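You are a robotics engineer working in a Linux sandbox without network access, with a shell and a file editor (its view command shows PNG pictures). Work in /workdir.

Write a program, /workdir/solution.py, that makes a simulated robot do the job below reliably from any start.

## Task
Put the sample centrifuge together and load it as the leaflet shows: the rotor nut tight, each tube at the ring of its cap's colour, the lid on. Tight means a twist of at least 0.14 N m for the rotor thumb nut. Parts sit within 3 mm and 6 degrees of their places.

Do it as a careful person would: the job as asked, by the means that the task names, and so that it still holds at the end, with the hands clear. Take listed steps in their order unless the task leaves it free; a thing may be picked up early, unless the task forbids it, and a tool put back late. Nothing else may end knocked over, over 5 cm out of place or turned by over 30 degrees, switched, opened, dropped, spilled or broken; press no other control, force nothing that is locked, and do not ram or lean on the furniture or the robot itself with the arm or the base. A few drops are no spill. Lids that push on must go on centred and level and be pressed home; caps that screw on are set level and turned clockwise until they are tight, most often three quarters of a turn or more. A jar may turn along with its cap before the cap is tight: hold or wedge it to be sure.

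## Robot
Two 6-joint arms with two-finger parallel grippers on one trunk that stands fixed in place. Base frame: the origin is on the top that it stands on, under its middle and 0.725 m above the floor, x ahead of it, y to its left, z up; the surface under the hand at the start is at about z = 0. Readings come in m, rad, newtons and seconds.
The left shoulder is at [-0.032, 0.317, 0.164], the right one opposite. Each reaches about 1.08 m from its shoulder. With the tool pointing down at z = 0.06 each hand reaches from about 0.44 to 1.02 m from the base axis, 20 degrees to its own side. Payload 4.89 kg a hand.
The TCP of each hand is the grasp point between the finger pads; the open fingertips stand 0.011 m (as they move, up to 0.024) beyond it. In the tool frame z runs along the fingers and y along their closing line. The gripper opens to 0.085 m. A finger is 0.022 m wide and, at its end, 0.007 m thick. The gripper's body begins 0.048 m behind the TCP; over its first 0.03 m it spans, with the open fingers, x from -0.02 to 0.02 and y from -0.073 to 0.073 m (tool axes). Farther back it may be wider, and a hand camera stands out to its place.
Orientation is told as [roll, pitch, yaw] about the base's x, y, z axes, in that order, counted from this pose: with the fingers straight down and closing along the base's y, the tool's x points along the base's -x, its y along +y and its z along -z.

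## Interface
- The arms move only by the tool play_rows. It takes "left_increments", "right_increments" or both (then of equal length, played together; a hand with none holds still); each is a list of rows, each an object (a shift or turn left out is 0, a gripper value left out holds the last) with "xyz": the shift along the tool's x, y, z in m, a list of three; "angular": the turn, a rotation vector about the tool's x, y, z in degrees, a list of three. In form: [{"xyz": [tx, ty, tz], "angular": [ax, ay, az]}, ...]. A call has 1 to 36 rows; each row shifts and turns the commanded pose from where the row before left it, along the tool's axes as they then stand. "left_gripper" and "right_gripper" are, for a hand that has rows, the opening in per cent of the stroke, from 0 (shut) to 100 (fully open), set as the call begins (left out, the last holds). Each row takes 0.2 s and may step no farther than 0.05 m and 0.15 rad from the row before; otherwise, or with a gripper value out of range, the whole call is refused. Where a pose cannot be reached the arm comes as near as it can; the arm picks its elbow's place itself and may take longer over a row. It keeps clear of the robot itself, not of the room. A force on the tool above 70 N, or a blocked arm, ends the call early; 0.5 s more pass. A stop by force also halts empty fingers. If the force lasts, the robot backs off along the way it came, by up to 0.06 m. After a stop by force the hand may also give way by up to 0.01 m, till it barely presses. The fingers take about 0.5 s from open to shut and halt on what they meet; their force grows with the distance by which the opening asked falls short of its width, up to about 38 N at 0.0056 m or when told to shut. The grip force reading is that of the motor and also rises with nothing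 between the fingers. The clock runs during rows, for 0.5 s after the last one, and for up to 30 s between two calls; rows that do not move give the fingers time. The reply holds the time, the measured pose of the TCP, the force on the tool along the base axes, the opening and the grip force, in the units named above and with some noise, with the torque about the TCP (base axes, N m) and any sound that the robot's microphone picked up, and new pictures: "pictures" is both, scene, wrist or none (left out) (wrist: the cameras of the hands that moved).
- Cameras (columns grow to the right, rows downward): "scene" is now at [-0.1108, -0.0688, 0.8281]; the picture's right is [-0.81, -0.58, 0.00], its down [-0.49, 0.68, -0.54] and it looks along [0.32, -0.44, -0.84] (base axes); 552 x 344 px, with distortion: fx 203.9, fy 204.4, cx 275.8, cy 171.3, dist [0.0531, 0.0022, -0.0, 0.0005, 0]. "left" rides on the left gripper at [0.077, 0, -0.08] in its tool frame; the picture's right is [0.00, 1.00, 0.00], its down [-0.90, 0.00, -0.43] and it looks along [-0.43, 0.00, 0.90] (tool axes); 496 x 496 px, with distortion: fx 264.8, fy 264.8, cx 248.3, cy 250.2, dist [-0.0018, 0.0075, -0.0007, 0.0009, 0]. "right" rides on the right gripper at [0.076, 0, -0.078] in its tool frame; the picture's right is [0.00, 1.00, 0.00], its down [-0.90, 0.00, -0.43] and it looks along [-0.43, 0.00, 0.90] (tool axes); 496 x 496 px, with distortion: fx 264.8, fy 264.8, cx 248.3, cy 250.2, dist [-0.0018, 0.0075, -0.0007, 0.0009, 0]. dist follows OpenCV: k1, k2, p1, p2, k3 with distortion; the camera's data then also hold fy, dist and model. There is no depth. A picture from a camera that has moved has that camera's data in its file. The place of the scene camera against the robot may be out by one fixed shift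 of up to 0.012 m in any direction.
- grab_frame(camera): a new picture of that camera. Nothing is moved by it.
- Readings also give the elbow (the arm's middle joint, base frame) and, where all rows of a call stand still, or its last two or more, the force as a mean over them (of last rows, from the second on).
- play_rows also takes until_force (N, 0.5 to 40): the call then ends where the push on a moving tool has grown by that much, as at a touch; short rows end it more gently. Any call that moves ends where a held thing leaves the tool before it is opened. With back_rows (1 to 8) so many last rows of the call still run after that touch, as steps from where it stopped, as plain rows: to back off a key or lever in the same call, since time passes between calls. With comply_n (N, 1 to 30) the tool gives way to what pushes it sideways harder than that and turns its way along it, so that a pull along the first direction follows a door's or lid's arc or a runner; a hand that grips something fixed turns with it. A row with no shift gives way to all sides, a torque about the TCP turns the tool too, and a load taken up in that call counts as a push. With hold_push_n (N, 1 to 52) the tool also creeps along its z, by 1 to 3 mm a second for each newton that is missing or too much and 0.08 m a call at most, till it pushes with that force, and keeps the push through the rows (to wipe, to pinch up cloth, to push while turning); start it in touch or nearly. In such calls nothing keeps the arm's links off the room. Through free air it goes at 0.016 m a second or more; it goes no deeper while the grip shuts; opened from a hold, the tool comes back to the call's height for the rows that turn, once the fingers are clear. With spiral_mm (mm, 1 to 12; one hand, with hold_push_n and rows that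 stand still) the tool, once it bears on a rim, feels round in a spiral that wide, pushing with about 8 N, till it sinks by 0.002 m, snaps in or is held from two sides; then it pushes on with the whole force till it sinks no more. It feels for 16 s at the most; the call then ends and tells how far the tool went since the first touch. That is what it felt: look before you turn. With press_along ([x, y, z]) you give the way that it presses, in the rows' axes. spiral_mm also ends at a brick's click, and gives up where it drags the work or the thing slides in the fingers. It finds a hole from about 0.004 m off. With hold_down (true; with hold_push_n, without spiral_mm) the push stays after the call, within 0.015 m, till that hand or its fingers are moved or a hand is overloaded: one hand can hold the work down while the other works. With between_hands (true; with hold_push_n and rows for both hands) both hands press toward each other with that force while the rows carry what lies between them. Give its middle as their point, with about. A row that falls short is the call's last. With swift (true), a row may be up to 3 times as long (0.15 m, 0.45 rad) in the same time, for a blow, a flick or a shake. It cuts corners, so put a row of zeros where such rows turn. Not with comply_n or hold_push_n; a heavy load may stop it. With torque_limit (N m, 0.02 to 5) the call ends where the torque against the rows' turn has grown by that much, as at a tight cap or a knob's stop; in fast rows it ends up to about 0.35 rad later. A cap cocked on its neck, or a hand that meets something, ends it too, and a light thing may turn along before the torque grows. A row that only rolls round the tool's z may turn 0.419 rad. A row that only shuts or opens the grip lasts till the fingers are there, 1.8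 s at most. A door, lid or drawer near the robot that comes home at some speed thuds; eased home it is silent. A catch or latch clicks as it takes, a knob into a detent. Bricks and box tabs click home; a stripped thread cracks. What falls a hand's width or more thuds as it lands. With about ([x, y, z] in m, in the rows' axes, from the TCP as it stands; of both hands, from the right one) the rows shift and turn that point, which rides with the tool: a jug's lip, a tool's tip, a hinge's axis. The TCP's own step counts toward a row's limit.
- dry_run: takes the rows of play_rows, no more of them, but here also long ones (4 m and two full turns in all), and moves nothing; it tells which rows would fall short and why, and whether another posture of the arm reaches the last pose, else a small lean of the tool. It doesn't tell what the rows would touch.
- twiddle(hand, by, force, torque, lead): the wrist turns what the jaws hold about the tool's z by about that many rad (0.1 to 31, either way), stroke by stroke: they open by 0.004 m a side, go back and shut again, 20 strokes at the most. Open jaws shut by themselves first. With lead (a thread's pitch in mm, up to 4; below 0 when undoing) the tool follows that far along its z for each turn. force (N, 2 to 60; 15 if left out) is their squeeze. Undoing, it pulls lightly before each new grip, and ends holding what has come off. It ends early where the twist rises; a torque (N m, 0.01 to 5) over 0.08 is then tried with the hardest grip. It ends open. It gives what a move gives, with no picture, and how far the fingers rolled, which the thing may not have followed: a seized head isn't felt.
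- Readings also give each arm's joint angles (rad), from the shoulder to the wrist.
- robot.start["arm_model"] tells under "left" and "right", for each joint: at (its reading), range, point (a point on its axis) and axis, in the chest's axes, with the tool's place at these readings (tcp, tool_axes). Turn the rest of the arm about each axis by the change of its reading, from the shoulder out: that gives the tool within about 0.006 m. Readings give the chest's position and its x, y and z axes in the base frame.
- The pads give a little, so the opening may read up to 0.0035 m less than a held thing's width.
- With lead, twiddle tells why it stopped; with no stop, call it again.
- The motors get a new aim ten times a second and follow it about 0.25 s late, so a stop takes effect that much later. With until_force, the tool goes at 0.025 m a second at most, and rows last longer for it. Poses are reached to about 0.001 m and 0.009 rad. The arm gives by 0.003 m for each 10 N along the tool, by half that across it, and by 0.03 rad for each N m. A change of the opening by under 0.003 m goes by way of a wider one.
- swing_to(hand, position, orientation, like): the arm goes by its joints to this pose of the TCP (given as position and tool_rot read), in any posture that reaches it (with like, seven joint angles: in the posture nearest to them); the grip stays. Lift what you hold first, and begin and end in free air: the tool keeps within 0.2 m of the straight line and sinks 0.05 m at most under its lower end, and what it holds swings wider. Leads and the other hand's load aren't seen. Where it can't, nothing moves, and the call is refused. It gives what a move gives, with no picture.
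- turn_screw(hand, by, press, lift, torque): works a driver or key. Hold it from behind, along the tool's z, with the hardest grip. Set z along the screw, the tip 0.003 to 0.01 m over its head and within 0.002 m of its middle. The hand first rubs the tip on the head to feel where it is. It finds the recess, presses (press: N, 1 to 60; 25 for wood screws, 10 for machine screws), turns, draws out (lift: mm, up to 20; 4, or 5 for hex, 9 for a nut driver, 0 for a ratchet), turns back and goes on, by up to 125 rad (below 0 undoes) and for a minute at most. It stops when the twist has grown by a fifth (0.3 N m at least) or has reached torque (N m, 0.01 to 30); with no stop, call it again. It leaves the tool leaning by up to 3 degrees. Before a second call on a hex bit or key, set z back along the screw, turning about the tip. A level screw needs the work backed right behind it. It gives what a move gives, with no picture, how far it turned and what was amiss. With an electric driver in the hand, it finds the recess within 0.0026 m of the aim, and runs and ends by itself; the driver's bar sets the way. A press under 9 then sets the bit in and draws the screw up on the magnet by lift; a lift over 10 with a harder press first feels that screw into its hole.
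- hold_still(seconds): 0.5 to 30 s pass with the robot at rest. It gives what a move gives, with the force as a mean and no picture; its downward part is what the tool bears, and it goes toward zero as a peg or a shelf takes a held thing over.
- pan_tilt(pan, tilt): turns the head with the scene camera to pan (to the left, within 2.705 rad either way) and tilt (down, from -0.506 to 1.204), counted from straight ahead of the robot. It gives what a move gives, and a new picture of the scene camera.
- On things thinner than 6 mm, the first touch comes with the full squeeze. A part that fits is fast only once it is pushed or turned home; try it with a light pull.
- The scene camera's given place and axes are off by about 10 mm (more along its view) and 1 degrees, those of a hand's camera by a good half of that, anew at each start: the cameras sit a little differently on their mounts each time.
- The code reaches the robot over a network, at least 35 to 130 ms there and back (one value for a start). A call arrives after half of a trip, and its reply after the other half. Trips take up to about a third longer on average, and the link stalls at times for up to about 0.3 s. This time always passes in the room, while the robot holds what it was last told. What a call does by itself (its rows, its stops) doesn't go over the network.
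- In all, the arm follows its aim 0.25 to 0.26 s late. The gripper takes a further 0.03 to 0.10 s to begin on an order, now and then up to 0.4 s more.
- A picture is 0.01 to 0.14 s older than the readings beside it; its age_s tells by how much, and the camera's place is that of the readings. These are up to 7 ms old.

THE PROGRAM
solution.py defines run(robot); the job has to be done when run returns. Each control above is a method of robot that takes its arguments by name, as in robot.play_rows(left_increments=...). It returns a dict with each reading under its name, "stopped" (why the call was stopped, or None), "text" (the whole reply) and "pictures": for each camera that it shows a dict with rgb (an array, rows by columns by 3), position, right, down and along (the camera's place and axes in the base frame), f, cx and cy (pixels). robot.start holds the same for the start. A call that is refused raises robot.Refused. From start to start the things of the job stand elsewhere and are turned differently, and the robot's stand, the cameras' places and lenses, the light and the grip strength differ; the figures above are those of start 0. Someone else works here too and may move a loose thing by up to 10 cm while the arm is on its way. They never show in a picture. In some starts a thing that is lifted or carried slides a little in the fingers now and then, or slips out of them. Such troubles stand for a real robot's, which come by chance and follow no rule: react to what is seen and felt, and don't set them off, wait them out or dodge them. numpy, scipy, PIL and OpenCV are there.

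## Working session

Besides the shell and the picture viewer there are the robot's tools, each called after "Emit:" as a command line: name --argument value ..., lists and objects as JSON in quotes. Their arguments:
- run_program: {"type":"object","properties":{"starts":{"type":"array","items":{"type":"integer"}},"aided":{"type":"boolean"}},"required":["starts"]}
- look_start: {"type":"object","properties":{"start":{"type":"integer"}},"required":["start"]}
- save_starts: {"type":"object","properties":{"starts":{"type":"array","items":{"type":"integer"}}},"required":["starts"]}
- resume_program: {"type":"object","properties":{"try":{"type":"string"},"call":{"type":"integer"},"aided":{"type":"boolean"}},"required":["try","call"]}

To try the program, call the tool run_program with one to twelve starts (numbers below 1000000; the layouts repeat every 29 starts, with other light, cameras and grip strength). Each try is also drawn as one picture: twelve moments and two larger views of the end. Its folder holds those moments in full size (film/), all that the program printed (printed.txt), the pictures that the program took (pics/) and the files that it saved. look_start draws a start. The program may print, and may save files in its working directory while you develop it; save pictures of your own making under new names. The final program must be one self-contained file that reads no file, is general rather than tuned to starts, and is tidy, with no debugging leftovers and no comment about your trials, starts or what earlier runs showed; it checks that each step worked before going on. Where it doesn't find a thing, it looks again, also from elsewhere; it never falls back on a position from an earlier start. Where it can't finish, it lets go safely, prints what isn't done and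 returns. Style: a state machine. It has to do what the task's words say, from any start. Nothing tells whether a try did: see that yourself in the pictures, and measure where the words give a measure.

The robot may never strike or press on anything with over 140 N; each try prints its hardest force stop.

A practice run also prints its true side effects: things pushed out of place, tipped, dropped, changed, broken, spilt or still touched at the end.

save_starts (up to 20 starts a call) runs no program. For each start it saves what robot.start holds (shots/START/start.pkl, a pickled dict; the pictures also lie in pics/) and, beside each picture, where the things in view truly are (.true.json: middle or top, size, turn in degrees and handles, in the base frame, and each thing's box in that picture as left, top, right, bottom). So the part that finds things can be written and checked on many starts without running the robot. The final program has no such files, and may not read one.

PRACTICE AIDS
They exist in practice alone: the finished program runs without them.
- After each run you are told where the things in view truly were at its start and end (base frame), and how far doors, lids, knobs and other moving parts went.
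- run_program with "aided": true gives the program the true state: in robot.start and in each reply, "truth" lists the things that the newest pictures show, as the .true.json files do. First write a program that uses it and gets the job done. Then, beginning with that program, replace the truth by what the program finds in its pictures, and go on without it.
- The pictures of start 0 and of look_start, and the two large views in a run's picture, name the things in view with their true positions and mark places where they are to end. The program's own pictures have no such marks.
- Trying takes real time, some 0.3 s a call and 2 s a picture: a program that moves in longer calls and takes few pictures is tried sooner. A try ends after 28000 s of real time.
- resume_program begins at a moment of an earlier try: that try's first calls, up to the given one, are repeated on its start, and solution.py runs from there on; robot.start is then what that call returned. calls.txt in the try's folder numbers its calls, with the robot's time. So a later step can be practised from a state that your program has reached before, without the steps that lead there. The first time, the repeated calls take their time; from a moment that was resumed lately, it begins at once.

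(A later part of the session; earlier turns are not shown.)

```bash
cd /workdir; cat src/a_head.py src/b_arm.py src/c_view.py
```

```text
"""Assemble and load the sample centrifuge with two arms.

The leaflet's order is rotor, clamp washer, thumb nut, six buckets, six tubes, lid.
A state machine (class Job) takes each part through find, grip, carry, fit and check.
All places come from the hand cameras, whose mounts are calibrated on the rotor first.
Lengths are in metres, angles in radians.
"""
import functools
import heapq
import itertools
import math
from collections import Counter
from dataclasses import dataclass, replace
from enum import Enum, auto
from statistics import median_low
from typing import NamedTuple

import cv2
import numpy as np
from scipy.ndimage import distance_transform_edt, label, maximum_filter
from scipy.optimize import least_squares, linear_sum_assignment
from scipy.spatial.transform import Rotation

HANDS = ("left", "right")
UP = np.array([0.0, 0.0, 1.0])
NO_BALLS = np.empty((0, 4))


# ---------------------------------------------------------------- poses and arms

STROKE = 0.085
TIP = 0.0235                                    # fingertips beyond the TCP, when half shut or less
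PAD = 0.011                                     # half the width of a finger
LENS = np.array([0.077, 0.0, -0.08])            # hand camera in the tool frame


class Pose(NamedTuple):
    """A tool pose with a level closing line; a positive pitch brings the camera on top."""
    p: np.ndarray
    yaw: float = 0.0
    pitch: float = 0.0

    @property
    def axes(self):
        cy, sy = math.cos(self.yaw), math.sin(self.yaw)
        cp, sp = math.cos(self.pitch), math.sin(self.pitch)
        return np.array([[-cy * cp, -sy, -cy * sp], [-sy * cp, cy, -sy * sp], [sp, 0.0, -cp]])

    @property
    def frame(self):
        return Place(self.p, self.axes)

    def shifted(self, by):
        return self._replace(p=self.p + by)

    def at_height(self, z):
        return self._replace(p=point(self.p, z))


class Place(NamedTuple):
    """Where a thing is: its origin (of a part, the middle of its underside), and its axes as columns."""
    origin: np.ndarray
    axes: np.ndarray

    @classmethod
    def upright(cls, xy, z, yaw=0.0):
        return cls(point(xy, z), Rotation.from_rotvec(yaw * UP).as_matrix())

    @property
    def yaw(self):
        return bearing(self.axes[:, 0])

    def at(self, local):
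        """Points of the part in the frame that the place is given in."""
        return np.asarray(local) @ self.axes.T + self.origin

    def within(self, frame):
        return Place((self.origin - frame.origin) @ frame.axes, frame.axes.T @ self.axes)

    def carried_by(self, frame):
        return Place(frame.at(self.origin), frame.axes @ self.axes)

    def changed(self, change, pivot=0.0):
        """Shifted along its own axes, and turned about them at the height of the pivot."""
        axes = self.axes @ Rotation.from_rotvec(change[3:]).as_matrix()
        return Place(self.at(change[:3] + pivot * UP) - pivot * axes[:, 2], axes)


def point(xy, z):
    return np.array([xy[0], xy[1], z], float)


def heading(angle):
    return np.array([math.cos(angle), math.sin(angle), 0.0])


def bearing(vector):
    return math.atan2(vector[1], vector[0])


def wrap(angle, period=2 * math.pi):
    return (angle + period / 2) % period - period / 2


def apart(a, b):
    """Level distance between two points."""
    return math.hypot(a[0] - b[0], a[1] - b[1])


def ramp(value, low, high):
    """0 at low and 1 at high, with a straight line between."""
    return float(np.clip((value - low) / (high - low), 0, 1))


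def chain(start, end, radius, count):
    """Balls (x, y, z, radius) strung along a line."""
    balls = np.empty((count, 4))
    balls[:, :3] = start + np.linspace(0, 1, count)[:, None] * np.subtract(end, start)
    balls[:, 3] = radius
    return balls


def ball_gap(a, b):
    """The smallest gap between two sets of balls."""
    distance = np.linalg.norm(a[:, None, :3] - b[None, :, :3], axis=2)
    return float((distance - a[:, None, 3] - b[None, :, 3]).min())


def hidden(eye, points, balls):
    """Which points lie behind one of the balls, as seen from the eye."""
    rays = points - eye
    length = np.linalg.norm(rays, axis=1, keepdims=True)
    centres = balls[:, :3] - eye
    ahead = (rays / length) @ centres.T
    along = np.clip(ahead, 0, length)
    return ((centres ** 2).sum(1) - 2 * along * ahead + along ** 2 < balls[:, 3] ** 2).any(axis=1)


def placed(balls, pose):
    """Balls given in the tool frame, in the base frame."""
    return np.column_stack([balls[:, :3] @ pose.axes.T + pose.p, balls[:, 3]])


class Body(NamedTuple):
    """An arm in one pose, as balls."""
    shoulder: np.ndarray
    links: np.ndarray
    hand: np.ndarray
    fingers: np.ndarray
    roll: float
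    aside: np.ndarray           # the way that the shoulder housing points

    @property
    def balls(self):
        return np.vstack(self[:4])


class Arm:
    """Inverse kinematics of one arm in its elbow-up posture. The two arms mirror each other."""
    SHOULDER_Z, UPPER, FORE, OFFSET, WRIST, TOOL = 0.164, 0.425, 0.392, 0.134, 0.1, 0.242
    HAND = np.array([[0, 0, -0.115, 0.042], [0, 0, -0.155, 0.042], [0, 0, -0.2, 0.042],
                     [0.082, 0, -0.097, 0.027], [0.055, 0, -0.12, 0.018], [-0.04, 0, -0.095, 0.021],
                     [0, 0, -0.07, 0.024], [0, 0.04, -0.068, 0.023], [0, -0.04, -0.068, 0.023]])

    def __init__(self, name, model):
        self.side = 1.0 if name == "right" else -1.0
        self.foot = point(model["point"][0], 0.0)
        self.column = chain(self.foot + 0.005 * UP, self.foot + 0.18 * UP, 0.075, 6)

    def azimuth(self, pose):
        """Bearing and distance of the wrist from the arm's own axis."""
        wrist = pose.p - self.TOOL * pose.axes[:, 2] - self.foot
        return bearing(wrist), math.hypot(wrist[0], wrist[1])

    def body(self, pose, opening=STROKE):
        """The arm's balls in this pose, or None if the joints do not allow it."""
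        axes = pose.axes
        along = axes[:, 2]
        wrist = pose.p - self.TOOL * along
        direction, radius = self.azimuth(pose)
        if radius < self.OFFSET + 0.015:
            return None
        ahead = heading(direction - self.side * math.asin(self.OFFSET / radius))
        aside = self.side * np.array([-ahead[1], ahead[0], 0.0])
        pitching = math.hypot(along @ ahead, along[2])
        if pitching < 0.35 or along[2] > 0.05:
            return None
        stub = (-along[2] * ahead + (along @ ahead) * UP) / pitching
        hub = self.foot + self.SHOULDER_Z * UP
        knuckle = wrist - self.WRIST * stub
        out, up = (knuckle - hub) @ ahead, knuckle[2] - self.SHOULDER_Z
        span = math.hypot(out, up)
        if not 0.159 < span < 0.795:
            return None
        fold = math.acos((self.UPPER ** 2 + span ** 2 - self.FORE ** 2) / (2 * self.UPPER * span))
        lean = math.atan2(out, up) - fold
        roll = math.atan2(stub @ axes[:, 1], -stub @ axes[:, 0])
        if lean < -1.55 or abs(roll) > 2.9:
            return None
        elbow = hub + self.UPPER * (math.sin(lean) * ahead + math.cos(lean) * UP)
        shoulder = np.vstack([chain(hub + 0.04 * aside, hub + 0.158 * aside, 0.061, 4),
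                              chain(hub + 0.138 * aside, elbow + 0.138 * aside, 0.052, 10)])
        links = np.vstack([chain(elbow + 0.02 * aside, elbow + 0.15 * aside, 0.07, 4),
                           chain(elbow + 0.007 * aside, knuckle - 0.127 * aside, 0.041, 10),
                           chain(knuckle - 0.147 * aside, knuckle, 0.042, 4),
                           chain(knuckle, wrist + 0.01 * stub, 0.043, 3),
                           chain(wrist, wrist - 0.025 * along, 0.043, 2)])
        half = opening / 2
        finger = np.array([[0, half + 0.003, TIP - 0.008, 0.01], [0, half + 0.005, 0, 0.012],
                           [0, half + 0.01, -0.02, 0.015], [0, half + 0.013, -0.042, 0.02]])
        fingers = np.vstack([finger, finger * [1, -1, 1, 1]])
        return Body(shoulder, links, placed(self.HAND, pose), placed(fingers, pose), roll, aside)

    def reach(self, lean, bend):
        """How far out and up these angles of the shoulder and the elbow put a tool that points down."""
        out = self.UPPER * math.sin(lean) + self.FORE * math.sin(lean + bend) + self.WRIST
        return out, self.SHOULDER_Z + self.UPPER * math.cos(lean) + self.FORE * math.cos(lean + bend) - self.TOOL

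    def tucked(self, turn, roll):
        """The tool pose and joint angles of the arm drawn in close, for these angles of its first and last joint."""
        lean, bend = -0.75, 1.9
        out, z = self.reach(lean, bend)
        ahead, aside = heading(self.side * turn), heading(self.side * (turn + math.pi / 2))
        pose = Pose(point(self.foot + out * ahead + self.OFFSET * aside, z), wrap(self.side * (turn - roll)))
        return pose, [turn, lean, 0.0, bend, lean + bend, math.pi / 2, roll]

    def self_gap(self, body, load):
        """Gap between the wrist, hand or load and this arm's own column and upper arm."""
        outer = np.vstack([body.links[-5:], body.hand, body.fingers, load])
        return ball_gap(outer, np.vstack([self.column, body.shoulder]))

    def guard_gap(self, balls):
        """Gap to the rounded disc about this arm's foot that the controller keeps the arms out of."""
        out = np.linalg.norm(balls[:, :2] - self.foot[:2], axis=1) - 0.085
        off = np.abs(balls[:, 2] - 0.053) - 0.011
        return float((np.hypot(np.maximum(out, 0), np.maximum(off, 0)) - balls[:, 3]).min()) - 0.017

    def sweep(self, start, end, step):
        """Poses from start to end that swing round the arm's axis instead of cutting across it."""
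        ends = []
        for pose in (start, end):
            direction, radius = self.azimuth(pose)
            direction = wrap(direction)
            plane = direction - self.side * math.asin(min(1.0, self.OFFSET / radius))
            yaw = plane + wrap(pose.yaw - plane)
            ends.append(np.array([direction, radius, pose.p[2], yaw, pose.pitch]))
        change = np.abs(ends[1] - ends[0])
        length = math.hypot(change[0] * max(ends[0][1], ends[1][1]), *change[1:3])
        count = math.ceil(max((length + self.TOOL * (change[4] + change[3] * abs(end.pitch))) / step,
                              math.hypot(*change[3:]) / (3.2 * step), 1))
        poses = []
        for direction, radius, z, yaw, pitch in np.linspace(*ends, count + 1)[1:]:
            tool = self.TOOL * Pose(UP, yaw, pitch).axes[:, 2]
            poses.append(Pose(point(self.foot + radius * heading(direction) + tool, z), yaw, pitch))
        return poses


# ---------------------------------------------------------------- pictures

def camera_of(picture):
    """The place that a picture gives for its camera."""
    u, _, vt = np.linalg.svd(np.column_stack([picture[k] for k in ("right", "down", "along")]))
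    return Place(np.array(picture["position"], float), u @ vt)


def doubled_edges(tones, faint):
    """Twice the direction across the edges of a picture, as two parts of a vector that is near 1 at clear edges."""
    along_columns, along_rows = (cv2.Sobel(tones, cv2.CV_32F, *order, scale=1 / 8) for order in ((1, 0), (0, 1)))
    real, imaginary = (along_columns ** 2 - along_rows ** 2).sum(2), (2 * along_columns * along_rows).sum(2)
    return np.array([real, imaginary]) / (np.hypot(real, imaginary) + faint)


def derived(method):
    """A property for a large image that is worked out on demand and kept for the last few views only."""
    return property(functools.lru_cache(maxsize=6)(method))


class View:
    """A picture and its camera. mount is the camera's shift and turn from its given place."""

    def __init__(self, picture, given, mount=(0.0,) * 6, tool=None, opening=STROKE, hand=None, screens=NO_BALLS):
        self.picture, self.given, self.tool = picture, given, tool
        self.opening, self.hand, self.screens = opening, hand, screens
        self.remount(np.array(mount))

    def remount(self, mount):
        self.mount = mount
        self.eye, self.axes = self.given.changed(mount)
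        self.open_to_view = self.without_gripper()

    @derived
    def rgb(self):
        """The picture without its colour cast, the plain grey of the bench being about 1."""
        rgb = np.asarray(self.picture["rgb"], np.float32)
        pixels = rgb[::4, ::4].reshape(-1, 3)
        high, low = pixels.max(1), pixels.min(1)
        grey = pixels[(high > 50) & (high < 250) & (low > 0.68 * high)]
        if len(grey) < 100:
            return rgb / 128
        level = grey.mean(1, keepdims=True)
        return (rgb / (np.median(grey / level, axis=0) * np.median(level))).astype(np.float32)

    @derived
    def tones(self):
        return cv2.GaussianBlur(np.sqrt(self.rgb + 0.05), (0, 0), 0.7)

    @derived
    def edges(self):
        return [cv2.GaussianBlur(part * self.open_to_view, (0, 0), 1.2) for part in doubled_edges(self.tones, 2e-4)]

    def without_gripper(self):
        """Mask of the pixels that the hand's own fingers leave free."""
        mask = np.ones(np.shape(self.picture["rgb"])[:2], np.uint8)
        mask[:4] = 0
        if self.tool is not None:
            origin, axes = self.tool
            half = self.opening / 2
            tip = TIP - 0.0125 * max(0.0, (self.opening - 0.03) / 0.055) ** 2
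            pad = [(0.0115, half - 0.0005, tip + 0.001), (0.0115, half + 0.009, tip + 0.001),
                   (0.0115, half - 0.0005, tip - 0.04), (0.014, half + 0.024, tip - 0.04)]
            knuckle = [(0.02, half - 0.002, tip - 0.042), (0.02, half + 0.028, tip - 0.042),
                       (0.02, 0.0, -0.06), (0.02, 0.08, -0.06)]
            palm = [(0.02, 0.0, -0.046), (0.02, 0.03, -0.046), (0.03, 0.0, -0.09), (0.03, 0.05, -0.09)]
            for part, side in itertools.product((pad, knuckle, palm), (1, -1)):
                corners = np.vstack([np.multiply(part, (x, side, 1)) for x in (1, -1)])
                pixels = self.project(corners @ axes.T + origin).astype(np.int32)
                cv2.fillConvexPoly(mask, cv2.convexHull(pixels), 0)
        return cv2.erode(mask, np.ones((5, 5), np.uint8), borderValue=0)

    def project(self, points, camera=None):
        """Pixels (column, row) of points of the base frame."""
        eye, axes = camera or (self.eye, self.axes)
        local = (points - eye) @ axes
        depth = np.maximum(local[..., 2], 0.2 * np.hypot(local[..., 0], local[..., 1]) + 1e-6)
        x, y = local[..., 0] / depth, local[..., 1] / depth
        picture = self.picture
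        k1, k2, p1, p2, k3 = picture.get("dist", np.zeros(5))
        r2 = np.minimum(x * x + y * y, 4.0)
        gain = 1 + r2 * (k1 + r2 * (k2 + r2 * k3))
        column = picture["f"] * (x * gain + 2 * p1 * x * y + p2 * (r2 + 2 * x * x))
        row = picture.get("fy", picture["f"]) * (y * gain + p1 * (r2 + 2 * y * y) + 2 * p2 * x * y)
        return np.stack([column + picture["cx"], row + picture["cy"]], axis=-1)

    def ground(self, pixel, z):
        """The point at height z that a pixel shows, neglecting the slight distortion."""
        picture = self.picture
        ray = self.axes @ [(pixel[0] - picture["cx"]) / picture["f"],
                           (pixel[1] - picture["cy"]) / picture["f"], 1.0]
        return self.eye + ray * (z - self.eye[2]) / min(ray[2], -1e-3)

    def free(self, pixels):
        """Whether these pixels lie in the picture and clear of the fingers."""
        rows, columns = self.open_to_view.shape
        column = np.clip(np.rint(pixels[..., 0]), 0, columns - 1).astype(int)
        row = np.clip(np.rint(pixels[..., 1]), 0, rows - 1).astype(int)
        return self.open_to_view[row, column] > 0

    def shows(self, points):
        """Whether all of these points are in view, with no part of the robot before them."""
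        return self.free(self.project(points)).all() and not hidden(self.eye, points, self.screens).any()

    def roughness(self, points):
        """The strength of the picture's edges at a two-dimensional array of points."""
        pixels = self.project(points).astype(np.float32)
        left, right, above, below = (cv2.remap(self.tones, pixels + np.float32(step), None, cv2.INTER_LINEAR)
                                     for step in ((-1.5, 0), (1.5, 0), (0, -1.5), (0, 1.5)))
        return np.sqrt(((right - left) ** 2 + (below - above) ** 2).sum(-1))

    def colours(self, points):
        """Colours at a two-dimensional array of points, and whether each is in view."""
        pixels = self.project(points).astype(np.float32)
        return cv2.remap(self.rgb, pixels[..., 0], pixels[..., 1], cv2.INTER_LINEAR), self.free(pixels)


def grid(xs, ys, z):
    x, y = np.meshgrid(xs, ys, indexing="ij")
    return np.stack([x, y, np.full_like(x, z)], axis=-1)


def wall_foot(views, points, axis):
    """The coordinate at which long runs of the walls' blue begin along the rows of this grid, or None."""
    starts = []
    for view in views:
        rgb, seen = view.colours(points)
        blue = seen & (rgb[..., 0] < 0.4 * rgb[..., 2]) & (rgb[..., 2] > 0.12)
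        long_run = np.lib.stride_tricks.sliding_window_view(blue, 14, axis=1).all(axis=2)
        found = np.sort(long_run.argmax(axis=1)[long_run.any(axis=1)])
        if len(found) >= 8:
            starts.append(found[5])
    return points[0, median_low(starts), axis] if starts else None
```

```bash
cd /workdir; cat src/ca_parts.py src/cb_fit.py
```

```text
# ---------------------------------------------------------------- the parts

TOP, FOOT, HOLE, NEAR, FAR = range(5)   # a circle is the rim of a top, foot or hole, or shows toward or off the camera
RING_PITCH = 0.047              # distance of the rotor's rings from its axis
RING_ANGLES = np.radians([90, 270, 30, 210, 150, 330])      # from the slot, in opposite pairs
COLOURS = ("red", "yellow", "blue")
ROTOR_TOP = 0.111               # z of the rings, once the rotor is on
BENCH = (-0.1, 0.72)            # the range of x that the bench covers
HUES = {"red": (0.0, 0.25), "yellow": (0.85, 0.3), "green": (2.3, 0.35), "blue": (3.9, 0.3)}


@dataclass(frozen=True, eq=False)
class Kind:
    """A sort of part. Heights count from its underside."""
    name: str
    count: int
    radius: float
    height: float
    marks: tuple                # circles to find it by: radius, height, weight
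    circles: tuple              # edges to measure it by: radius, height, side
    flanks: tuple = ()          # more of them, along its sides: radius, lower and upper height
    collar: float = 0.0         # height at which a wider top begins, which may hide what is under it
    profile: tuple = ()         # of a part that can fall over: its circles and flanks as they show from the side
    lies: tuple = ()            # of such a part when it lies: z of the middle of its underside, and its axis's lean
    width: float = 0.0          # between the fingers
    hold: float = 0.0           # height of the middle of the grip
    bite: float = 0.0           # how far the fingertips reach past that
    floor: float = -1.0         # height of what the fingertips must stay above
    stands: float = 0.0         # z of the underside at the start
    enters: float = 0.0         # z of the underside where it first meets its seat
    sits: float = 0.0           # z of the underside when it is home


BASE = Kind("base", 1, 0.089, 0.103,
            marks=((0.0781, 0.103, 0.35), (0.0835, 0.103, 0.35), (0.0199, 0.049, 0.3)),
            circles=((0.0779, 0.1032, TOP), (0.0832, 0.1032, TOP), (0.0198, 0.0488, TOP)))
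ROTOR = Kind("rotor", 1, 0.066, 0.026,
             marks=((0.066, 0.005, 1.0),),
             circles=((0.0659, 0.0079, FAR), (0.0661, 0.0008, NEAR)),
             width=0.034, hold=0.018, bite=0.0085, floor=0.008, enters=0.154, sits=0.103)
WASHER = Kind("washer", 1, 0.016, 0.009,
              marks=((0.016, 0.009, 0.55), (0.0044, 0.009, 0.45)),
              circles=((0.0161, 0.0088, TOP), (0.0044, 0.0089, TOP), (0.016, -0.0003, NEAR)),
              width=0.0315, hold=0.005, bite=0.004, floor=0.0, enters=0.154, sits=0.129)
NUT = Kind("nut", 1, 0.016, 0.016,
           marks=((0.0155, 0.016, 0.55), (0.0042, 0.016, 0.45)),
           circles=((0.016, 0.015, FAR), (0.0043, 0.016, TOP), (0.016, 0.0057, NEAR)),
           width=0.032, hold=0.01, bite=0.007, floor=0.0, enters=0.154, sits=0.146)
TIGHT_NUT = replace(NUT, sits=0.138,        # screwed down, with the spindle's end flush in its hole
                    circles=((0.016, 0.015, FAR), (0.003, 0.0155, TOP), (0.016, 0.0057, NEAR)))
BUCKET = Kind("bucket", 6, 0.0142, 0.063,
              marks=((0.014, 0.0635, 0.5), (0.0097, 0.0635, 0.5)),
              circles=((0.0139, 0.0633, TOP), (0.0098, 0.0634, HOLE), (0.011, 0.004, NEAR)),
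              flanks=((0.011, 0.005, 0.048),), collar=0.053,
              profile=(((0.0139, 0.0633, TOP), (0.0098, 0.0634, HOLE), (0.0139, 0.053, NEAR),
                      (0.011, 0.0042, NEAR), (0.0072, 0.0, FOOT)),
                       ((0.011, 0.005, 0.048), (0.0139, 0.055, 0.0615))),
              lies=(0.0108, 1.515),
              width=0.028, hold=0.058, bite=0.009, enters=0.111, sits=0.0575)
TUBE = Kind("tube", 6, 0.01, 0.1,
            marks=((0.01, 0.1, 1.0),),
            circles=((0.0099, 0.0997, TOP), (0.01, 0.0845, NEAR), (0.0063, 0.007, NEAR)),
            flanks=((0.008, 0.035, 0.072),), collar=0.0845,
            profile=(((0.0099, 0.0997, TOP), (0.01, 0.0845, NEAR)), ((0.008, 0.018, 0.078), (0.01, 0.087, 0.098))),
            lies=(0.0078, 1.545),
            width=0.0204, hold=0.092, bite=0.012, stands=0.006, enters=0.1205, sits=0.062)
LID = Kind("lid", 1, 0.089, 0.1,
           marks=((0.0865, 0.004, 0.4), (0.0868, 0.0735, 0.25), (0.0136, 0.1003, 0.35)),
           circles=((0.0884, 0.001, NEAR), (0.0836, 0.0077, NEAR), (0.0836, 0.001, FAR), (0.0883, 0.0077, FAR),
                    (0.0863, 0.0739, FAR), (0.0138, 0.0997, FAR)),
           width=0.028, hold=0.088, bite=0.011, floor=0.074, enters=0.103, sits=0.095)
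KINDS = (BASE, ROTOR, WASHER, NUT, BUCKET, TUBE, LID)


def ring_middles():
    return np.array([point(RING_PITCH * heading(angle), 0.008) for angle in RING_ANGLES])


def circle(radius, z, count=24):
    angles = (np.arange(count) + 0.5) * 2 * math.pi / count
    return np.column_stack([radius * np.cos(angles), radius * np.sin(angles), np.full(count, z)])


def outline(kind, eye):
    """Points and tangents of a part's edges, as they show to an eye given in the part's frame."""
    points, tangents = [], []
    off_axis = math.hypot(eye[0], eye[1])
    circles, flanks = kind.circles, kind.flanks
    if kind.profile and eye[2] - kind.height < 0.45 * off_axis:
        circles, flanks = kind.profile
    for radius, z, side in circles:
        outward = circle(1.0, 0.0, 60 if radius > 0.05 else 28 if radius > 0.005 else 16)
        rim = radius * outward + z * UP
        facing = ((eye - rim) * outward).sum(1) / np.linalg.norm(eye - rim, axis=1)
        from_above = np.full(len(rim), eye[2] - z > 0.2 * off_axis)
        shown = {TOP: from_above | (facing > 0.1), FOOT: (z - eye[2] > 0.2 * off_axis) | (facing > 0.1),
                 HOLE: from_above, NEAR: facing > 0.1, FAR: facing < 0.0}[side]
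        points.append(rim[shown])
        tangents.append(np.cross(UP, outward[shown]))
    for (radius, low, high), side in itertools.product(flanks if off_axis > 0.02 else (), (1, -1)):
        foot = radius * heading(bearing(eye) + side * math.acos(radius / off_axis))
        points.append(foot + np.outer(np.linspace(low, high, 2 + int((high - low) / 0.0053)), UP))
        tangents += [UP] * len(points[-1])
    if kind is ROTOR:
        points += [middle + circle(0.018, 0.0) for middle in ring_middles()]
        tangents += [np.cross(UP, circle(1.0, 0.0))] * len(RING_ANGLES)
    if kind is BASE:
        for quarter, (tang, length) in enumerate([(0.0086, 0.003), (0.0055, 0.0062)] * 2):
            out, along = heading(quarter * math.pi / 2), heading((quarter + 1) * math.pi / 2)
            points += [tang * out + step * along + 0.127 * UP for step in np.linspace(-length, length, 8)]
            points += [0.095 * out + side * step * along + 0.047 * UP
                       for step in np.linspace(0.068, 0.086, 5) for side in (1, -1)]
            tangents += [along] * 18
    points, tangents = np.vstack(points), np.vstack(tangents)
    if kind.collar and eye[2] > kind.height:
        at_collar = points + (eye - points) * (kind.collar - points[:, 2:]) / (eye[2] - points[:, 2:])
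        shown = (points[:, 2] >= kind.collar) | (np.hypot(at_collar[:, 0], at_collar[:, 1]) > kind.radius)
        return points[shown], tangents[shown]
    return points, tangents


def lying_place(kind, xy, yaw):
    """The place of a part that lies with its middle at this point and its top toward this bearing."""
    z, lean = kind.lies
    axes = Rotation.from_euler("ZY", [yaw, lean]).as_matrix()
    return Place(point(np.subtract(xy[:2], kind.height / 2 * axes[:2, 2]), z), axes)


def reversed_place(kind, place):
    return lying_place(kind, place.at(kind.height / 2 * UP), bearing(-place.axes[:, 2]))


def at_rest(kind, place):
    """The nearest place in which a part stands or lies on the bench."""
    if place.axes[2, 2] < 0.5:
        return lying_place(kind, place.at(kind.height / 2 * UP), bearing(place.axes[:, 2]))
    return Place.upright(place.origin, kind.stands, place.yaw)


def balls_of(kind, place):
    """Balls that hold a part."""
    size = min(kind.radius + 0.002, 0.022)
    rim = circle(max(kind.radius - size, 0.0), 0.0, 12 if kind.radius > size else 1)
    end = min(size, kind.height / 2) if kind.radius > size else 0.4 * min(size, kind.height)
    levels = np.linspace(end, kind.height - end, math.ceil(kind.height / (1.5 * size)))
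    middles = place.at(np.vstack([rim + level * UP for level in levels]))
    return np.column_stack([middles, np.full(len(middles), size)])


# ---------------------------------------------------------------- measuring by edges

PAD_EDGES = np.array([[(0.0107, 0.0450, 0.0081), (0.0107, 0.0485, 0.0081)],
                      [(0.0080, 0.0425, 0.0105), (-0.005, 0.0425, 0.0105)],
                      [(-0.0107, 0.04265, 0.003), (-0.0107, 0.04265, -0.022)]])     # of an open finger, tool frame


class Fit(NamedTuple):
    place: Place
    mount: np.ndarray
    match: float        # share of the outline in view that lies on edges of the pictures
    shown: float        # share of the outline that is in view
    hits: int           # how many points of the outline lie on edges


def nearest_edges(view, camera, points, tangents, reach):
    """For points of an outline: the edge pixel across each, the normal there, and whether that edge is clear."""
    pixels = view.project(points, camera)
    along = view.project(points + 1e-4 * tangents, camera) - pixels
    normals = along[:, ::-1] * (-1, 1) / (np.linalg.norm(along, axis=1, keepdims=True) + 1e-9)
    steps = np.arange(-reach - 1.5, reach + 1.6, 0.25)
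    across = (pixels[:, None] + steps[:, None] * normals[:, None]).astype(np.float32)
    colours = cv2.remap(view.tones, across[..., 0], across[..., 1], cv2.INTER_LINEAR)
    slopes, steps = np.linalg.norm(colours[:, 8:] - colours[:, :-8], axis=2), steps[4:-4]
    before, here, after = slopes[:, :-4], slopes[:, 2:-2], slopes[:, 4:]
    crests = np.where((here >= before) & (here >= after), here * (1 - 0.6 * (steps[2:-2] / reach) ** 2), 0)
    best = (np.arange(len(points)), crests.argmax(axis=1))
    bend = np.minimum(before[best] - 2 * here[best] + after[best], -1e-9)
    offsets = steps[2:-2][best[1]] + np.clip(0.25 * (before[best] - after[best]) / bend, -0.25, 0.25)
    return pixels + offsets[:, None] * normals, normals, crests[best] > 0.03


def support(view, kind, place, changes):
    """For each of many changes of a place, how well the picture's edges run along the part's outline."""
    points, tangents = outline(kind, (view.eye - place.origin) @ place.axes)
    if not len(points):
        return np.zeros(len(changes))
    turns, pivot = Rotation.from_rotvec(changes[:, 3:]).inv().as_matrix(), kind.hold * UP
    pixels, ahead = (view.project(place.at((local - pivot) @ turns + pivot + changes[:, None, :3])).astype(np.float32)
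                     for local in (points, points + 1e-3 * tangents))
    angle = 2 * np.arctan2(*np.moveaxis(ahead - pixels, -1, 0))
    real, imaginary = (cv2.remap(part, pixels, None, cv2.INTER_LINEAR) for part in view.edges)
    return (real * np.cos(angle) - imaginary * np.sin(angle)).mean(axis=1)


def likely_fits(view, kind, place, changes, slack):
    """The fits that start from the most promising of these changes of a place."""
    scores = support(view, kind, place, changes)
    scale = np.where(np.greater(slack, 0), slack, 1.0)
    for _ in range(5):
        change = changes[scores.argmax()]
        scores[np.abs((changes - change) / scale).max(axis=1) < 1.2] = -1
        yield fit([view], kind, place.changed(change, kind.hold), slack, reaches=(3, 2, 1.5))


def pad_outline(view):
    """Points and tangents of the edges of the wide open fingers."""
    starts, ends = view.tool.at(np.vstack([PAD_EDGES, PAD_EDGES * (1, -1, 1)]).swapaxes(0, 1))
    tangents = (ends - starts) / np.linalg.norm(ends - starts, axis=1, keepdims=True)
    return np.vstack(np.linspace(starts, ends, 10)), np.tile(tangents, (10, 1))


def fit(views, kind, place, slack, mount_slack=None, reaches=(4, 2.5, 1.5), above=-1.0):
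    """Fit a part's outline, as far as it is above the given z, to pictures.

    slack tells how far the place may be off, in shifts along and turns about the part's axes.
    With mount_slack, the mount of the camera that took all the pictures is fitted too, also by the open fingers.
    """
    slack = np.concatenate([slack, np.zeros(6) if mount_slack is None else mount_slack])
    free = np.flatnonzero(slack)

    def model(values):
        change = np.zeros(12)
        change[free] = values * slack[free]
        return place.changed(change[:6], kind.hold), [view.mount + change[6:] for view in views]

    def misses(values, matches):
        guess, mounts = model(values)
        return np.concatenate([
            ((views[index].project(guess.at(points) if on_part else points, views[index].given.changed(mounts[index]))
              - pixels) * normals).sum(1) for index, on_part, points, pixels, normals in matches])

    values = np.zeros(len(free))
    for reach in reaches:
        guess, mounts = model(values)
        matches, shown = [], []
        for index, view in enumerate(views):
            camera = view.given.changed(mounts[index])
            points, tangents = outline(kind, (camera.origin - guess.origin) @ guess.axes)
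            if not len(points):
                return Fit(guess, mounts[0], 0.0, 0.0, 0)
            high = guess.at(points)[:, 2] > above
            pixels, normals, found = nearest_edges(view, camera, guess.at(points), tangents @ guess.axes.T, reach)
            seen = view.free(view.project(guess.at(points), camera))
            found &= seen & high
            matches.append((index, True, points[found], pixels[found], normals[found]))
            shown.extend(seen[high])
            if mount_slack is not None:
                points, tangents = pad_outline(view)
                pixels, normals, found = nearest_edges(view, camera, points, tangents, reach)
                matches.append((index, False, points[found], pixels[found], normals[found]))
        for _ in range(4 if len(free) else 0):
            miss = misses(values, matches)
            slopes = np.column_stack([(misses(values + 1e-3 * unit, matches) - miss) / 1e-3
                                      for unit in np.eye(len(free))])
            weights = 1 / ((reach / 4) ** 2 + miss ** 2)
            values = values - np.linalg.solve(slopes.T * weights @ slopes + np.eye(len(free)),
                                              slopes.T * weights @ miss + values)
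    guess, mounts = model(values)
    hits = np.count_nonzero(np.abs(misses(values, [match for match in matches if match[1]])) < 0.7)
    return Fit(guess, mounts[0], hits / max(sum(shown), 1), float(np.mean(shown)), hits)
```

```bash
cd /workdir; cat src/cc_find.py
```

```text
# ---------------------------------------------------------------- finding the parts

@dataclass(eq=False)
class Thing:
    """A part on the bench."""
    kind: Kind
    place: Place
    score: float
    colour: str = ""
    laden: bool = False         # of the centrifuge: whether tubes may stand in it

    @property
    def xy(self):
        return self.place.at(self.kind.height / 2 * UP)[:2]

    @property
    def lying(self):
        return self.place.axes[2, 2] < 0.5

    @property
    def sure(self):
        return self.score > (0.4 if self.kind.radius > 0.05 else 0.85)

    def cylinders(self):
        """Upright cylinders (x, y, radius, top) that hold it."""
        kind, z = self.kind, self.place.origin[2]
        if kind is BASE:
            block = [(x, y, 0.1 - out / 1.41, 0.048) for out in (0.03, 0.075, 0.108)
                     for x, y, _ in self.place.at(circle(out, 0.0, 4))]
            crown = [(*self.xy, 0.06, 0.163 if self.laden else 0.125), (*self.xy, 0.025, 0.163)]
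            return [(*self.xy, kind.radius, kind.height), *crown, *block]
        if kind in (ROTOR, LID):
            return [(*self.xy, kind.radius, z + kind.floor), (*self.xy, kind.width / 2, z + kind.height)]
        if self.lying:
            axis = self.place.at(np.outer(np.linspace(0.005, kind.height - 0.005, 6), UP))
            return [(x, y, kind.radius, 2 * kind.radius) for x, y, _ in axis]
        return [(*self.xy, kind.radius, z + kind.height)]


def chroma(rgb):
    """Hue angle and saturation."""
    red, green, blue = np.moveaxis(rgb, -1, 0)
    return np.arctan2(0.866 * (green - blue), red - (green + blue) / 2), 1 - rgb.min(-1) / (rgb.max(-1) + 0.02)


def tinted(rgb, colour, least=0.3):
    hue, saturation = chroma(rgb)
    middle, spread = HUES[colour]
    return (np.abs(wrap(hue - middle)) < spread) & (saturation > least)


def band(view, middle, inner, outer, count=24):
    """Colours on a level annulus, by radius and angle."""
    return view.colours(middle + np.linspace(inner, outer, 3)[:, None, None] * circle(1.0, 0.0, count))[0]


def edge_field(view, xs, ys, z):
    """The doubled direction of the edges in a level plane, of length near 1 where they are clear."""
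    pixels = view.project(grid(xs, ys, z)).astype(np.float32)
    tones = cv2.remap(view.tones, pixels, None, cv2.INTER_LINEAR)
    return doubled_edges(tones, 0.144 * (xs[1] - xs[0])) * view.free(pixels)


def roundness(field, radius, spread):
    """At each cell, how well the edges follow a circle round it. Lengths are in cells."""
    reach = math.ceil(radius + 2 * spread)
    x, y = np.mgrid[-reach:reach + 1, -reach:reach + 1]
    ring = np.exp(-0.5 * ((np.hypot(x, y) - radius) / spread) ** 2)
    angle = 2 * np.arctan2(x, y)
    return sum(cv2.filter2D(part, -1, (ring * wave(angle) / ring.sum()).astype(np.float32),
                            borderType=cv2.BORDER_CONSTANT) for part, wave in zip(field, (np.cos, np.sin)))


def brightness(colours):
    return float(np.median(colours.mean(-1))) + 0.01


def rotor_pattern(view, origin):
    """The yaw of the slot, which lies across the red rings, and how well the rings' colours fit it."""
    yaws = np.radians(np.arange(0, 180, 3))
    rims = ring_middles()[:, None] + circle(0.015, 0.0, 12)
    points = np.array([Place.upright(origin, origin[2], yaw).at(rims) for yaw in yaws])
    colours = view.colours(points.reshape(len(yaws), -1, 3))[0].reshape(len(yaws), 3, -1, 3)
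    red, yellow, blue = (tinted(colours, colour).mean(2) for colour in COLOURS)
    shares = (red[:, 0] + np.maximum(yellow[:, 1] + blue[:, 2], blue[:, 1] + yellow[:, 2])) / 3
    weights = np.maximum(shares - 0.7 * shares.max(), 0)
    return float(np.angle(weights @ np.exp(2j * yaws)) / 2), float(shares.max())


def cap_colour(colours):
    """How clearly these colours are those of a tube's cap, from 0 to 1, and of which."""
    share, colour = max((tinted(colours, colour, 0.25).mean(), colour) for colour in COLOURS)
    return ramp(share, 0.5, 0.9), colour


def unpainted(colours):
    """1 if these colours may be those of bare steel, which mirrors grey and the walls' blue."""
    return ramp(max(tinted(colours, colour).mean() for colour in ("red", "yellow", "green")), 0.5, 0.2)


def likeness(view, kind, place):
    """How well the colours fit this kind of part, from 0 to 1, and a tube's colour."""
    origin, top = place.origin, place.at(kind.height * UP)
    if place.axes[2, 2] < 0.5:
        colours = view.colours(place.at(grid([0.0], np.linspace(-0.005, 0.005, 5), 0.0)
                                        + np.linspace(-0.004, 0.004, 5)[:, None, None] * UP + kind.hold * UP))[0]
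        return cap_colour(colours) if kind is TUBE else (unpainted(colours), "")
    if kind is ROTOR:
        return ramp(rotor_pattern(view, origin)[1], 0.15, 0.4), ""
    if kind is TUBE:
        return cap_colour(band(view, top, 0.001, 0.007))
    if kind in (WASHER, NUT):
        hole, face = band(view, top, 0.0, 0.002), band(view, top, 0.0075, 0.013)
        level = brightness(face)
        pierced = np.linalg.norm(hole.mean((0, 1)) - face.mean((0, 1))) / level
        uneven = np.linalg.norm(face[0].mean(0) - face[-1].mean(0)) / level
        glare = 0.7 * ramp(level / brightness(band(view, top, 0.021, 0.026)), 1.1, 1.3) * (kind is WASHER)
        paint = ramp(tinted(face, "green" if kind is NUT else "yellow", 0.2).mean(), 0.5, 0.9)
        return max(paint, glare) * ramp(pierced - uneven, 0.0, 0.2), ""
    if kind is BUCKET:
        inside, rim, beside = (band(view, top, *radii) for radii in ((0.002, 0.0075), (0.011, 0.013), (0.017, 0.021)))
        hollow = ramp(max(brightness(rim), brightness(beside)) / brightness(inside), 0.95, 1.3)
        in_rack = ramp(brightness(beside), 1.15, 1.4) * ramp(brightness(rim) / brightness(beside), 1.1, 1.0)
        grey_inside, grey_rim = (ramp(np.median(chroma(part)[1]), 0.45, 0.25) for part in (inside, rim))
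        plain = unpainted(rim) * max(grey_inside, 0.8 * grey_rim, 0.7)
        return hollow * plain * (1 - 0.5 * in_rack) * ramp(brightness(beside), 0.15, 0.4), ""
    dark, wide = band(view, top, 0.007, 0.011), band(view, origin + 0.06 * UP, 0.035, 0.055)
    warmth = float(np.median((wide[..., 0] - wide[..., 2]) / (wide.mean(-1) + 0.01)))
    tone = ramp(warmth, -0.03, 0.03) if kind is BASE else ramp(warmth, 0.06, 0.0)
    return tone * ramp(brightness(wide) / brightness(dark), 1.1, 1.5), ""


def window(middle, reach, step):
    """x and y of a square grid round a point, as far as it lies over the bench."""
    span = np.arange(-reach, reach + step, step)
    xs = middle[0] + span
    return xs[(xs > BENCH[0]) & (xs < BENCH[1])], middle[1] + span


def peaks(scores, spacing, least):
    """The cells where the scores peak, best first."""
    cells = np.argwhere((scores == maximum_filter(scores, int(spacing) | 1)) & (scores > least))
    return cells[np.argsort(-scores[tuple(cells.T)])]


def find(view, kind, middle=None, reach=0.42, z=None):
    """Upright parts of one kind that a picture seems to show, within reach of the middle, best first."""
    z = kind.stands if z is None else z
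    middle = view.ground((248, 220), z) if middle is None else middle
    step = 0.0025 if kind.radius > 0.05 else 0.0014 if reach > 0.2 else 0.001
    xs, ys = window(middle, reach + kind.radius + 0.004, step)
    if len(xs) < 3:
        return []
    fields = {height: edge_field(view, xs, ys, z + height) for height in {mark[1] for mark in kind.marks}}
    scores = sum(share * roundness(fields[height], radius / step, 0.8) for radius, height, share in kind.marks)
    things = []
    for i, j in peaks(scores, kind.radius / step, 0.22)[:80]:
        place = Place.upright((xs[i], ys[j]), z)
        if apart(place.origin, middle) <= reach and np.linalg.norm(place.origin - view.eye) < 0.62:
            like, colour = likeness(view, kind, place)
            if like * scores[i, j] > 0.2:
                yaw = rotor_pattern(view, place.origin)[0] if kind is ROTOR else 0.0
                things.append(Thing(kind, Place.upright(place.origin, z, yaw), like * float(scores[i, j]), colour))
    return sorted(things, key=lambda thing: -thing.score)


def likeness_of_profile(field, kind, yaw, step):
    """At each cell, how well the edges follow a part that lies there: its profile, and streaks that end with it."""
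    place, reach = lying_place(kind, (0, 0), yaw), math.ceil((0.5 * kind.height + 0.03) / step)
    points, tangents = outline(kind, (UP - place.origin) @ place.axes)
    groups = [(1.0, points * (1, 1.08, 1), tangents)]
    for weight, low, high in ((0.6, 0.005, kind.height - 0.005), (-0.25, -0.02, -0.005),
                              (-0.25, kind.height + 0.005, kind.height + 0.02)):
        streaks = np.mgrid[0:1, -0.01:0.01:15j, low:high:40j].reshape(3, -1).T
        groups.append((weight, streaks, np.tile(UP, (len(streaks), 1))))
    kernel = np.zeros((2 * reach + 1, 2 * reach + 1), np.complex64)
    for weight, points, tangents in groups:
        cells, along = np.rint(place.at(points)[:, :2] / step).astype(int) + reach, tangents @ place.axes.T
        np.add.at(kernel, tuple(cells.T), weight * np.exp(2j * np.arctan2(-along[:, 1], along[:, 0])) / len(cells))
    return sum(cv2.filter2D(part, -1, cv2.GaussianBlur(wave, (0, 0), 0.8), borderType=cv2.BORDER_CONSTANT)
               for part, wave in zip(field, (kernel.real, kernel.imag)))


def find_lying(view, kind, middle=None, reach=0.33, odds=None):
    """Parts of one kind that a picture seems to show fallen over, within reach of the middle, best first.

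    odds weighs points of the bench as they show in a view.
    """
    middle, step = view.eye if middle is None else middle, 0.0014
    xs, ys = window(middle, reach + kind.height / 2, step)
    if not kind.lies or len(xs) < 3:
        return []
    field = edge_field(view, xs, ys, kind.radius)
    best, yaws = np.zeros((2, len(xs), len(ys)), np.float32)
    for yaw in np.radians(np.arange(0, 360, 7.5)):
        scores = likeness_of_profile(field, kind, yaw, step)
        best, yaws = np.maximum(best, scores), np.where(scores > best, yaw, yaws)
    cells = tuple(peaks(best, 15, 0.25).T)
    spots, things = grid(xs, ys, kind.radius)[cells], []
    weights = best[cells] * (odds(view, spots) if odds else 1)
    for weight, spot, yaw in sorted(zip(weights, spots, yaws[cells]), key=lambda peak: -peak[0]):
        if len(things) < 16 and weight > 0.25 and apart(spot, middle) <= reach:
            place = lying_place(kind, spot, yaw)
            like, colour = max(likeness(view, kind, each) for each in (place, reversed_place(kind, place)))
            if like > 0.5:
                seen = remeasured(view, Thing(kind, place, like, colour))
                score = like * ramp(seen.match + 0.3 * weight, 0.45, 1.05) * (seen.shown > 0.7)
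                things.append(Thing(kind, seen.place, score, colour))
    return sorted((thing for thing in things if thing.score > 0.25), key=lambda thing: -thing.score)


def remeasured(view, thing):
    """The best fit of a thing within a few millimetres of its supposed place; of a lying one, either way round."""
    kind, steps = thing.kind, np.linspace(-0.005, 0.005, 11)
    if thing.lying:
        places = thing.place, reversed_place(kind, thing.place)
        spans, slack = (0, steps, 1.6 * steps, 25 * steps, 0, 0), (0, 0.002, 0.002, 0.06, 0, 0)
    else:
        places = [thing.place]
        spans, slack = (steps, steps, 0, 0, 0, 0), (0.002, 0.002, 0, 0, 0, 0.05 * (kind is ROTOR))
    fits = []
    for place in places:
        changes = np.stack(np.meshgrid(*spans), axis=-1).reshape(-1, 6)
        seen = max(likely_fits(view, kind, place, changes, slack), key=lambda each: each.match)
        like, colour = likeness(view, kind, seen.place) if kind is TUBE else (1.0, "")
        fits.append(seen._replace(place=at_rest(kind, seen.place),
                                  match=seen.match * (like > 0 and colour == thing.colour)))
    return max(fits, key=lambda each: each.match)


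def fuse(sightings, kind):
    """Weigh what several pictures show of one kind: each that has the place in view counts for or against.

    One clear sighting keeps a find as a doubtful one, however the others vote.
    """
    seeds = sorted((thing for _, things in sightings for thing in things), key=lambda thing: -thing.score)

    def same(one, other):
        near = 0.025 if kind.radius > 0.05 else 0.01 if one.lying else 0.005
        return apart(one.xy, other.xy) < near and one.lying == other.lying

    fused = []
    for seed in seeds[:150]:
        if any(same(seed, thing) for thing in fused):
            continue
        top, votes, spots = seed.place.at(kind.marks[0][1] * UP), [], []
        for view, things in sightings:
            alike = [thing for thing in things if same(thing, seed) and thing.colour == seed.colour]
            trust = ramp(np.linalg.norm(top - view.eye), 0.7, 0.35)
            if alike:
                votes.append((trust * (alike[0].score - 0.25), (top - view.eye)[:2] / (top - view.eye)[2]))
                spots.append((alike[0].xy, trust * alike[0].score + 1e-6))
            elif view.shows(top + circle(kind.radius, 0.0, 8)):
                votes.append((-0.3 * trust, None))
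        score, slants = 0.0, []
        for vote, slant in sorted(votes, key=lambda item: -item[0]):
            repeated = slant is not None and any(np.linalg.norm(slant - other) < 0.3 for other in slants)
            score += 0.2 * vote if repeated else vote
            slants += [] if slant is None else [slant]
        score = max(score, 0.3 * (max(vote for vote, _ in votes) - 0.2))
        shift = np.average([spot for spot, _ in spots], axis=0, weights=[weight for _, weight in spots]) - seed.xy
        fused.append(Thing(kind, seed.place._replace(origin=seed.place.origin + point(shift, 0)), score, seed.colour))
    kept = []
    for thing in sorted(fused, key=lambda thing: -thing.score):
        if thing.score > 0 and all(apart(thing.xy, other.xy) > 1.8 * kind.radius for other in kept):
            kept.append(thing)
    return kept


def mount_from(views, rotor):
    """The camera's mount that makes its pictures of the rotor agree, or None if they do not."""
    seen = []
    for view in views:
        things = [thing for lift in (-0.014, -0.005, 0.005, 0.014)
                  for thing in find(view, ROTOR, rotor.origin, 0.13, rotor.origin[2] + lift)]
        if things:
            guess = max(things, key=lambda thing: thing.score).place
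            alone = fit([view], ROTOR, guess, (0.005, 0.005, 0.01, 0.02, 0.02, 0.05), reaches=(6, 4, 2.5, 1.5))
            if alone.match > 0.6:
                seen.append((view, alone.place))
    if len(seen) < 4:
        return None
    first = seen[0][1]
    start, rings = Place.upright(first.origin, rotor.origin[2], first.yaw), ring_middles()
    pixels = [view.project(place.at(rings if abs(wrap(place.yaw - first.yaw)) < 1.57 else rings * (-1, -1, 1)))
              for view, place in seen]
    mount_slack = np.array([0.006, 0.006, 0.01, 0.012, 0.012, 0.012])

    def misses(values):
        points = start.changed(np.array([*values[6:9], 0, 0, values[9]])).at(rings)
        off = [view.project(points, view.given.changed(values[:6])) - known for (view, _), known in zip(seen, pixels)]
        return np.concatenate([np.ravel(off) / 0.3, values[:6] / mount_slack, [values[8] / 0.001]])

    values = least_squares(misses, np.zeros(10), x_scale=0.01).x
    trial = [View(view.picture, view.given, values[:6], view.tool, view.opening) for view, _ in seen]
    joint = fit(trial, ROTOR, start.changed(np.array([*values[6:9], 0, 0, values[9]])),
                (0.002, 0.002, 0.001, 0, 0, 0.02), mount_slack)
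    return joint.mount if joint.match > 0.7 else None


def with_best_tilt(view, kind, seen, was, closing, slack):
    """A fit of a long part is ruled by its top: swing it about that, and no farther from its old tilt than it pays."""
    swung = [seen.place.changed(np.r_[0, 0, 0, tilt * closing], kind.height)
             for tilt in np.arange(-0.3, 0.31, 0.04) if kind.collar]
    return max([seen, *(fit([view], kind, place, slack, reaches=(3, 2, 1.5)) for place in swung)],
               key=lambda each: each.hits * each.match - 100 * np.linalg.norm(each.place.axes[:, 2] - was.axes[:, 2]))


def in_hand(view, kind, held):
    """How a held part sits: as it was taken, unless a slid place fits the picture much better."""
    frame = Place(*view.tool)
    was = held.carried_by(frame)
    if kind is ROTOR:
        tight, loose = (0.002, 0.002, 0.002, 0.03, 0.03, 0.05), (0.003, 0.003, 0.003, 0.08, 0.08, 0.08)
    else:
        tight, loose = (0.0005, 0.0007, 0.0005, 0.005, 0.015, 0), (0.0015, 0.0007, 0.0015, 0.01, 0.05, 0)
    best = fit([view], kind, was, tight, reaches=(3, 2, 1.5))
    if best.match < 0.8:
        closing = frame.axes[:, 1] @ was.axes
        outs, ups, tilts = np.mgrid[-0.009:0.0091:0.001, -0.012:0.0161:0.001, -0.4:0.41:0.04].reshape(3, -1, 1)
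        changes = np.hstack([outs * np.cross(closing, UP) + ups * UP, tilts * closing])
        better = [slid for slid in likely_fits(view, kind, was, changes, loose)
                  if slid.hits > best.hits and slid.match > max(best.match + 0.15, 0.5)]
        if better:
            best = with_best_tilt(view, kind, max(better, key=lambda slid: slid.match), was, closing, tight)
    return best._replace(place=best.place.within(frame))


def is_home(views, kind, seat, colour):
    """Whether the pictures show a part on this seat, and a tube with a cap of this colour."""
    shape, least = (TIGHT_NUT, 0.55) if kind is NUT and seat.origin[2] < TIGHT_NUT.sits + 0.001 else (kind, 0.45)
    seen = fit(views, shape, seat, (0.0015, 0.0015, 0, 0, 0, 0), above=ROTOR_TOP * (kind is not LID))
    if kind in (WASHER, NUT, TUBE):
        like, tint = max(likeness(view, kind, seen.place) for view in views)
        if like < 0.3 or tint != colour:
            return False
    return seen.match > least and apart(seen.place.origin, seat.origin) < 0.0025
```

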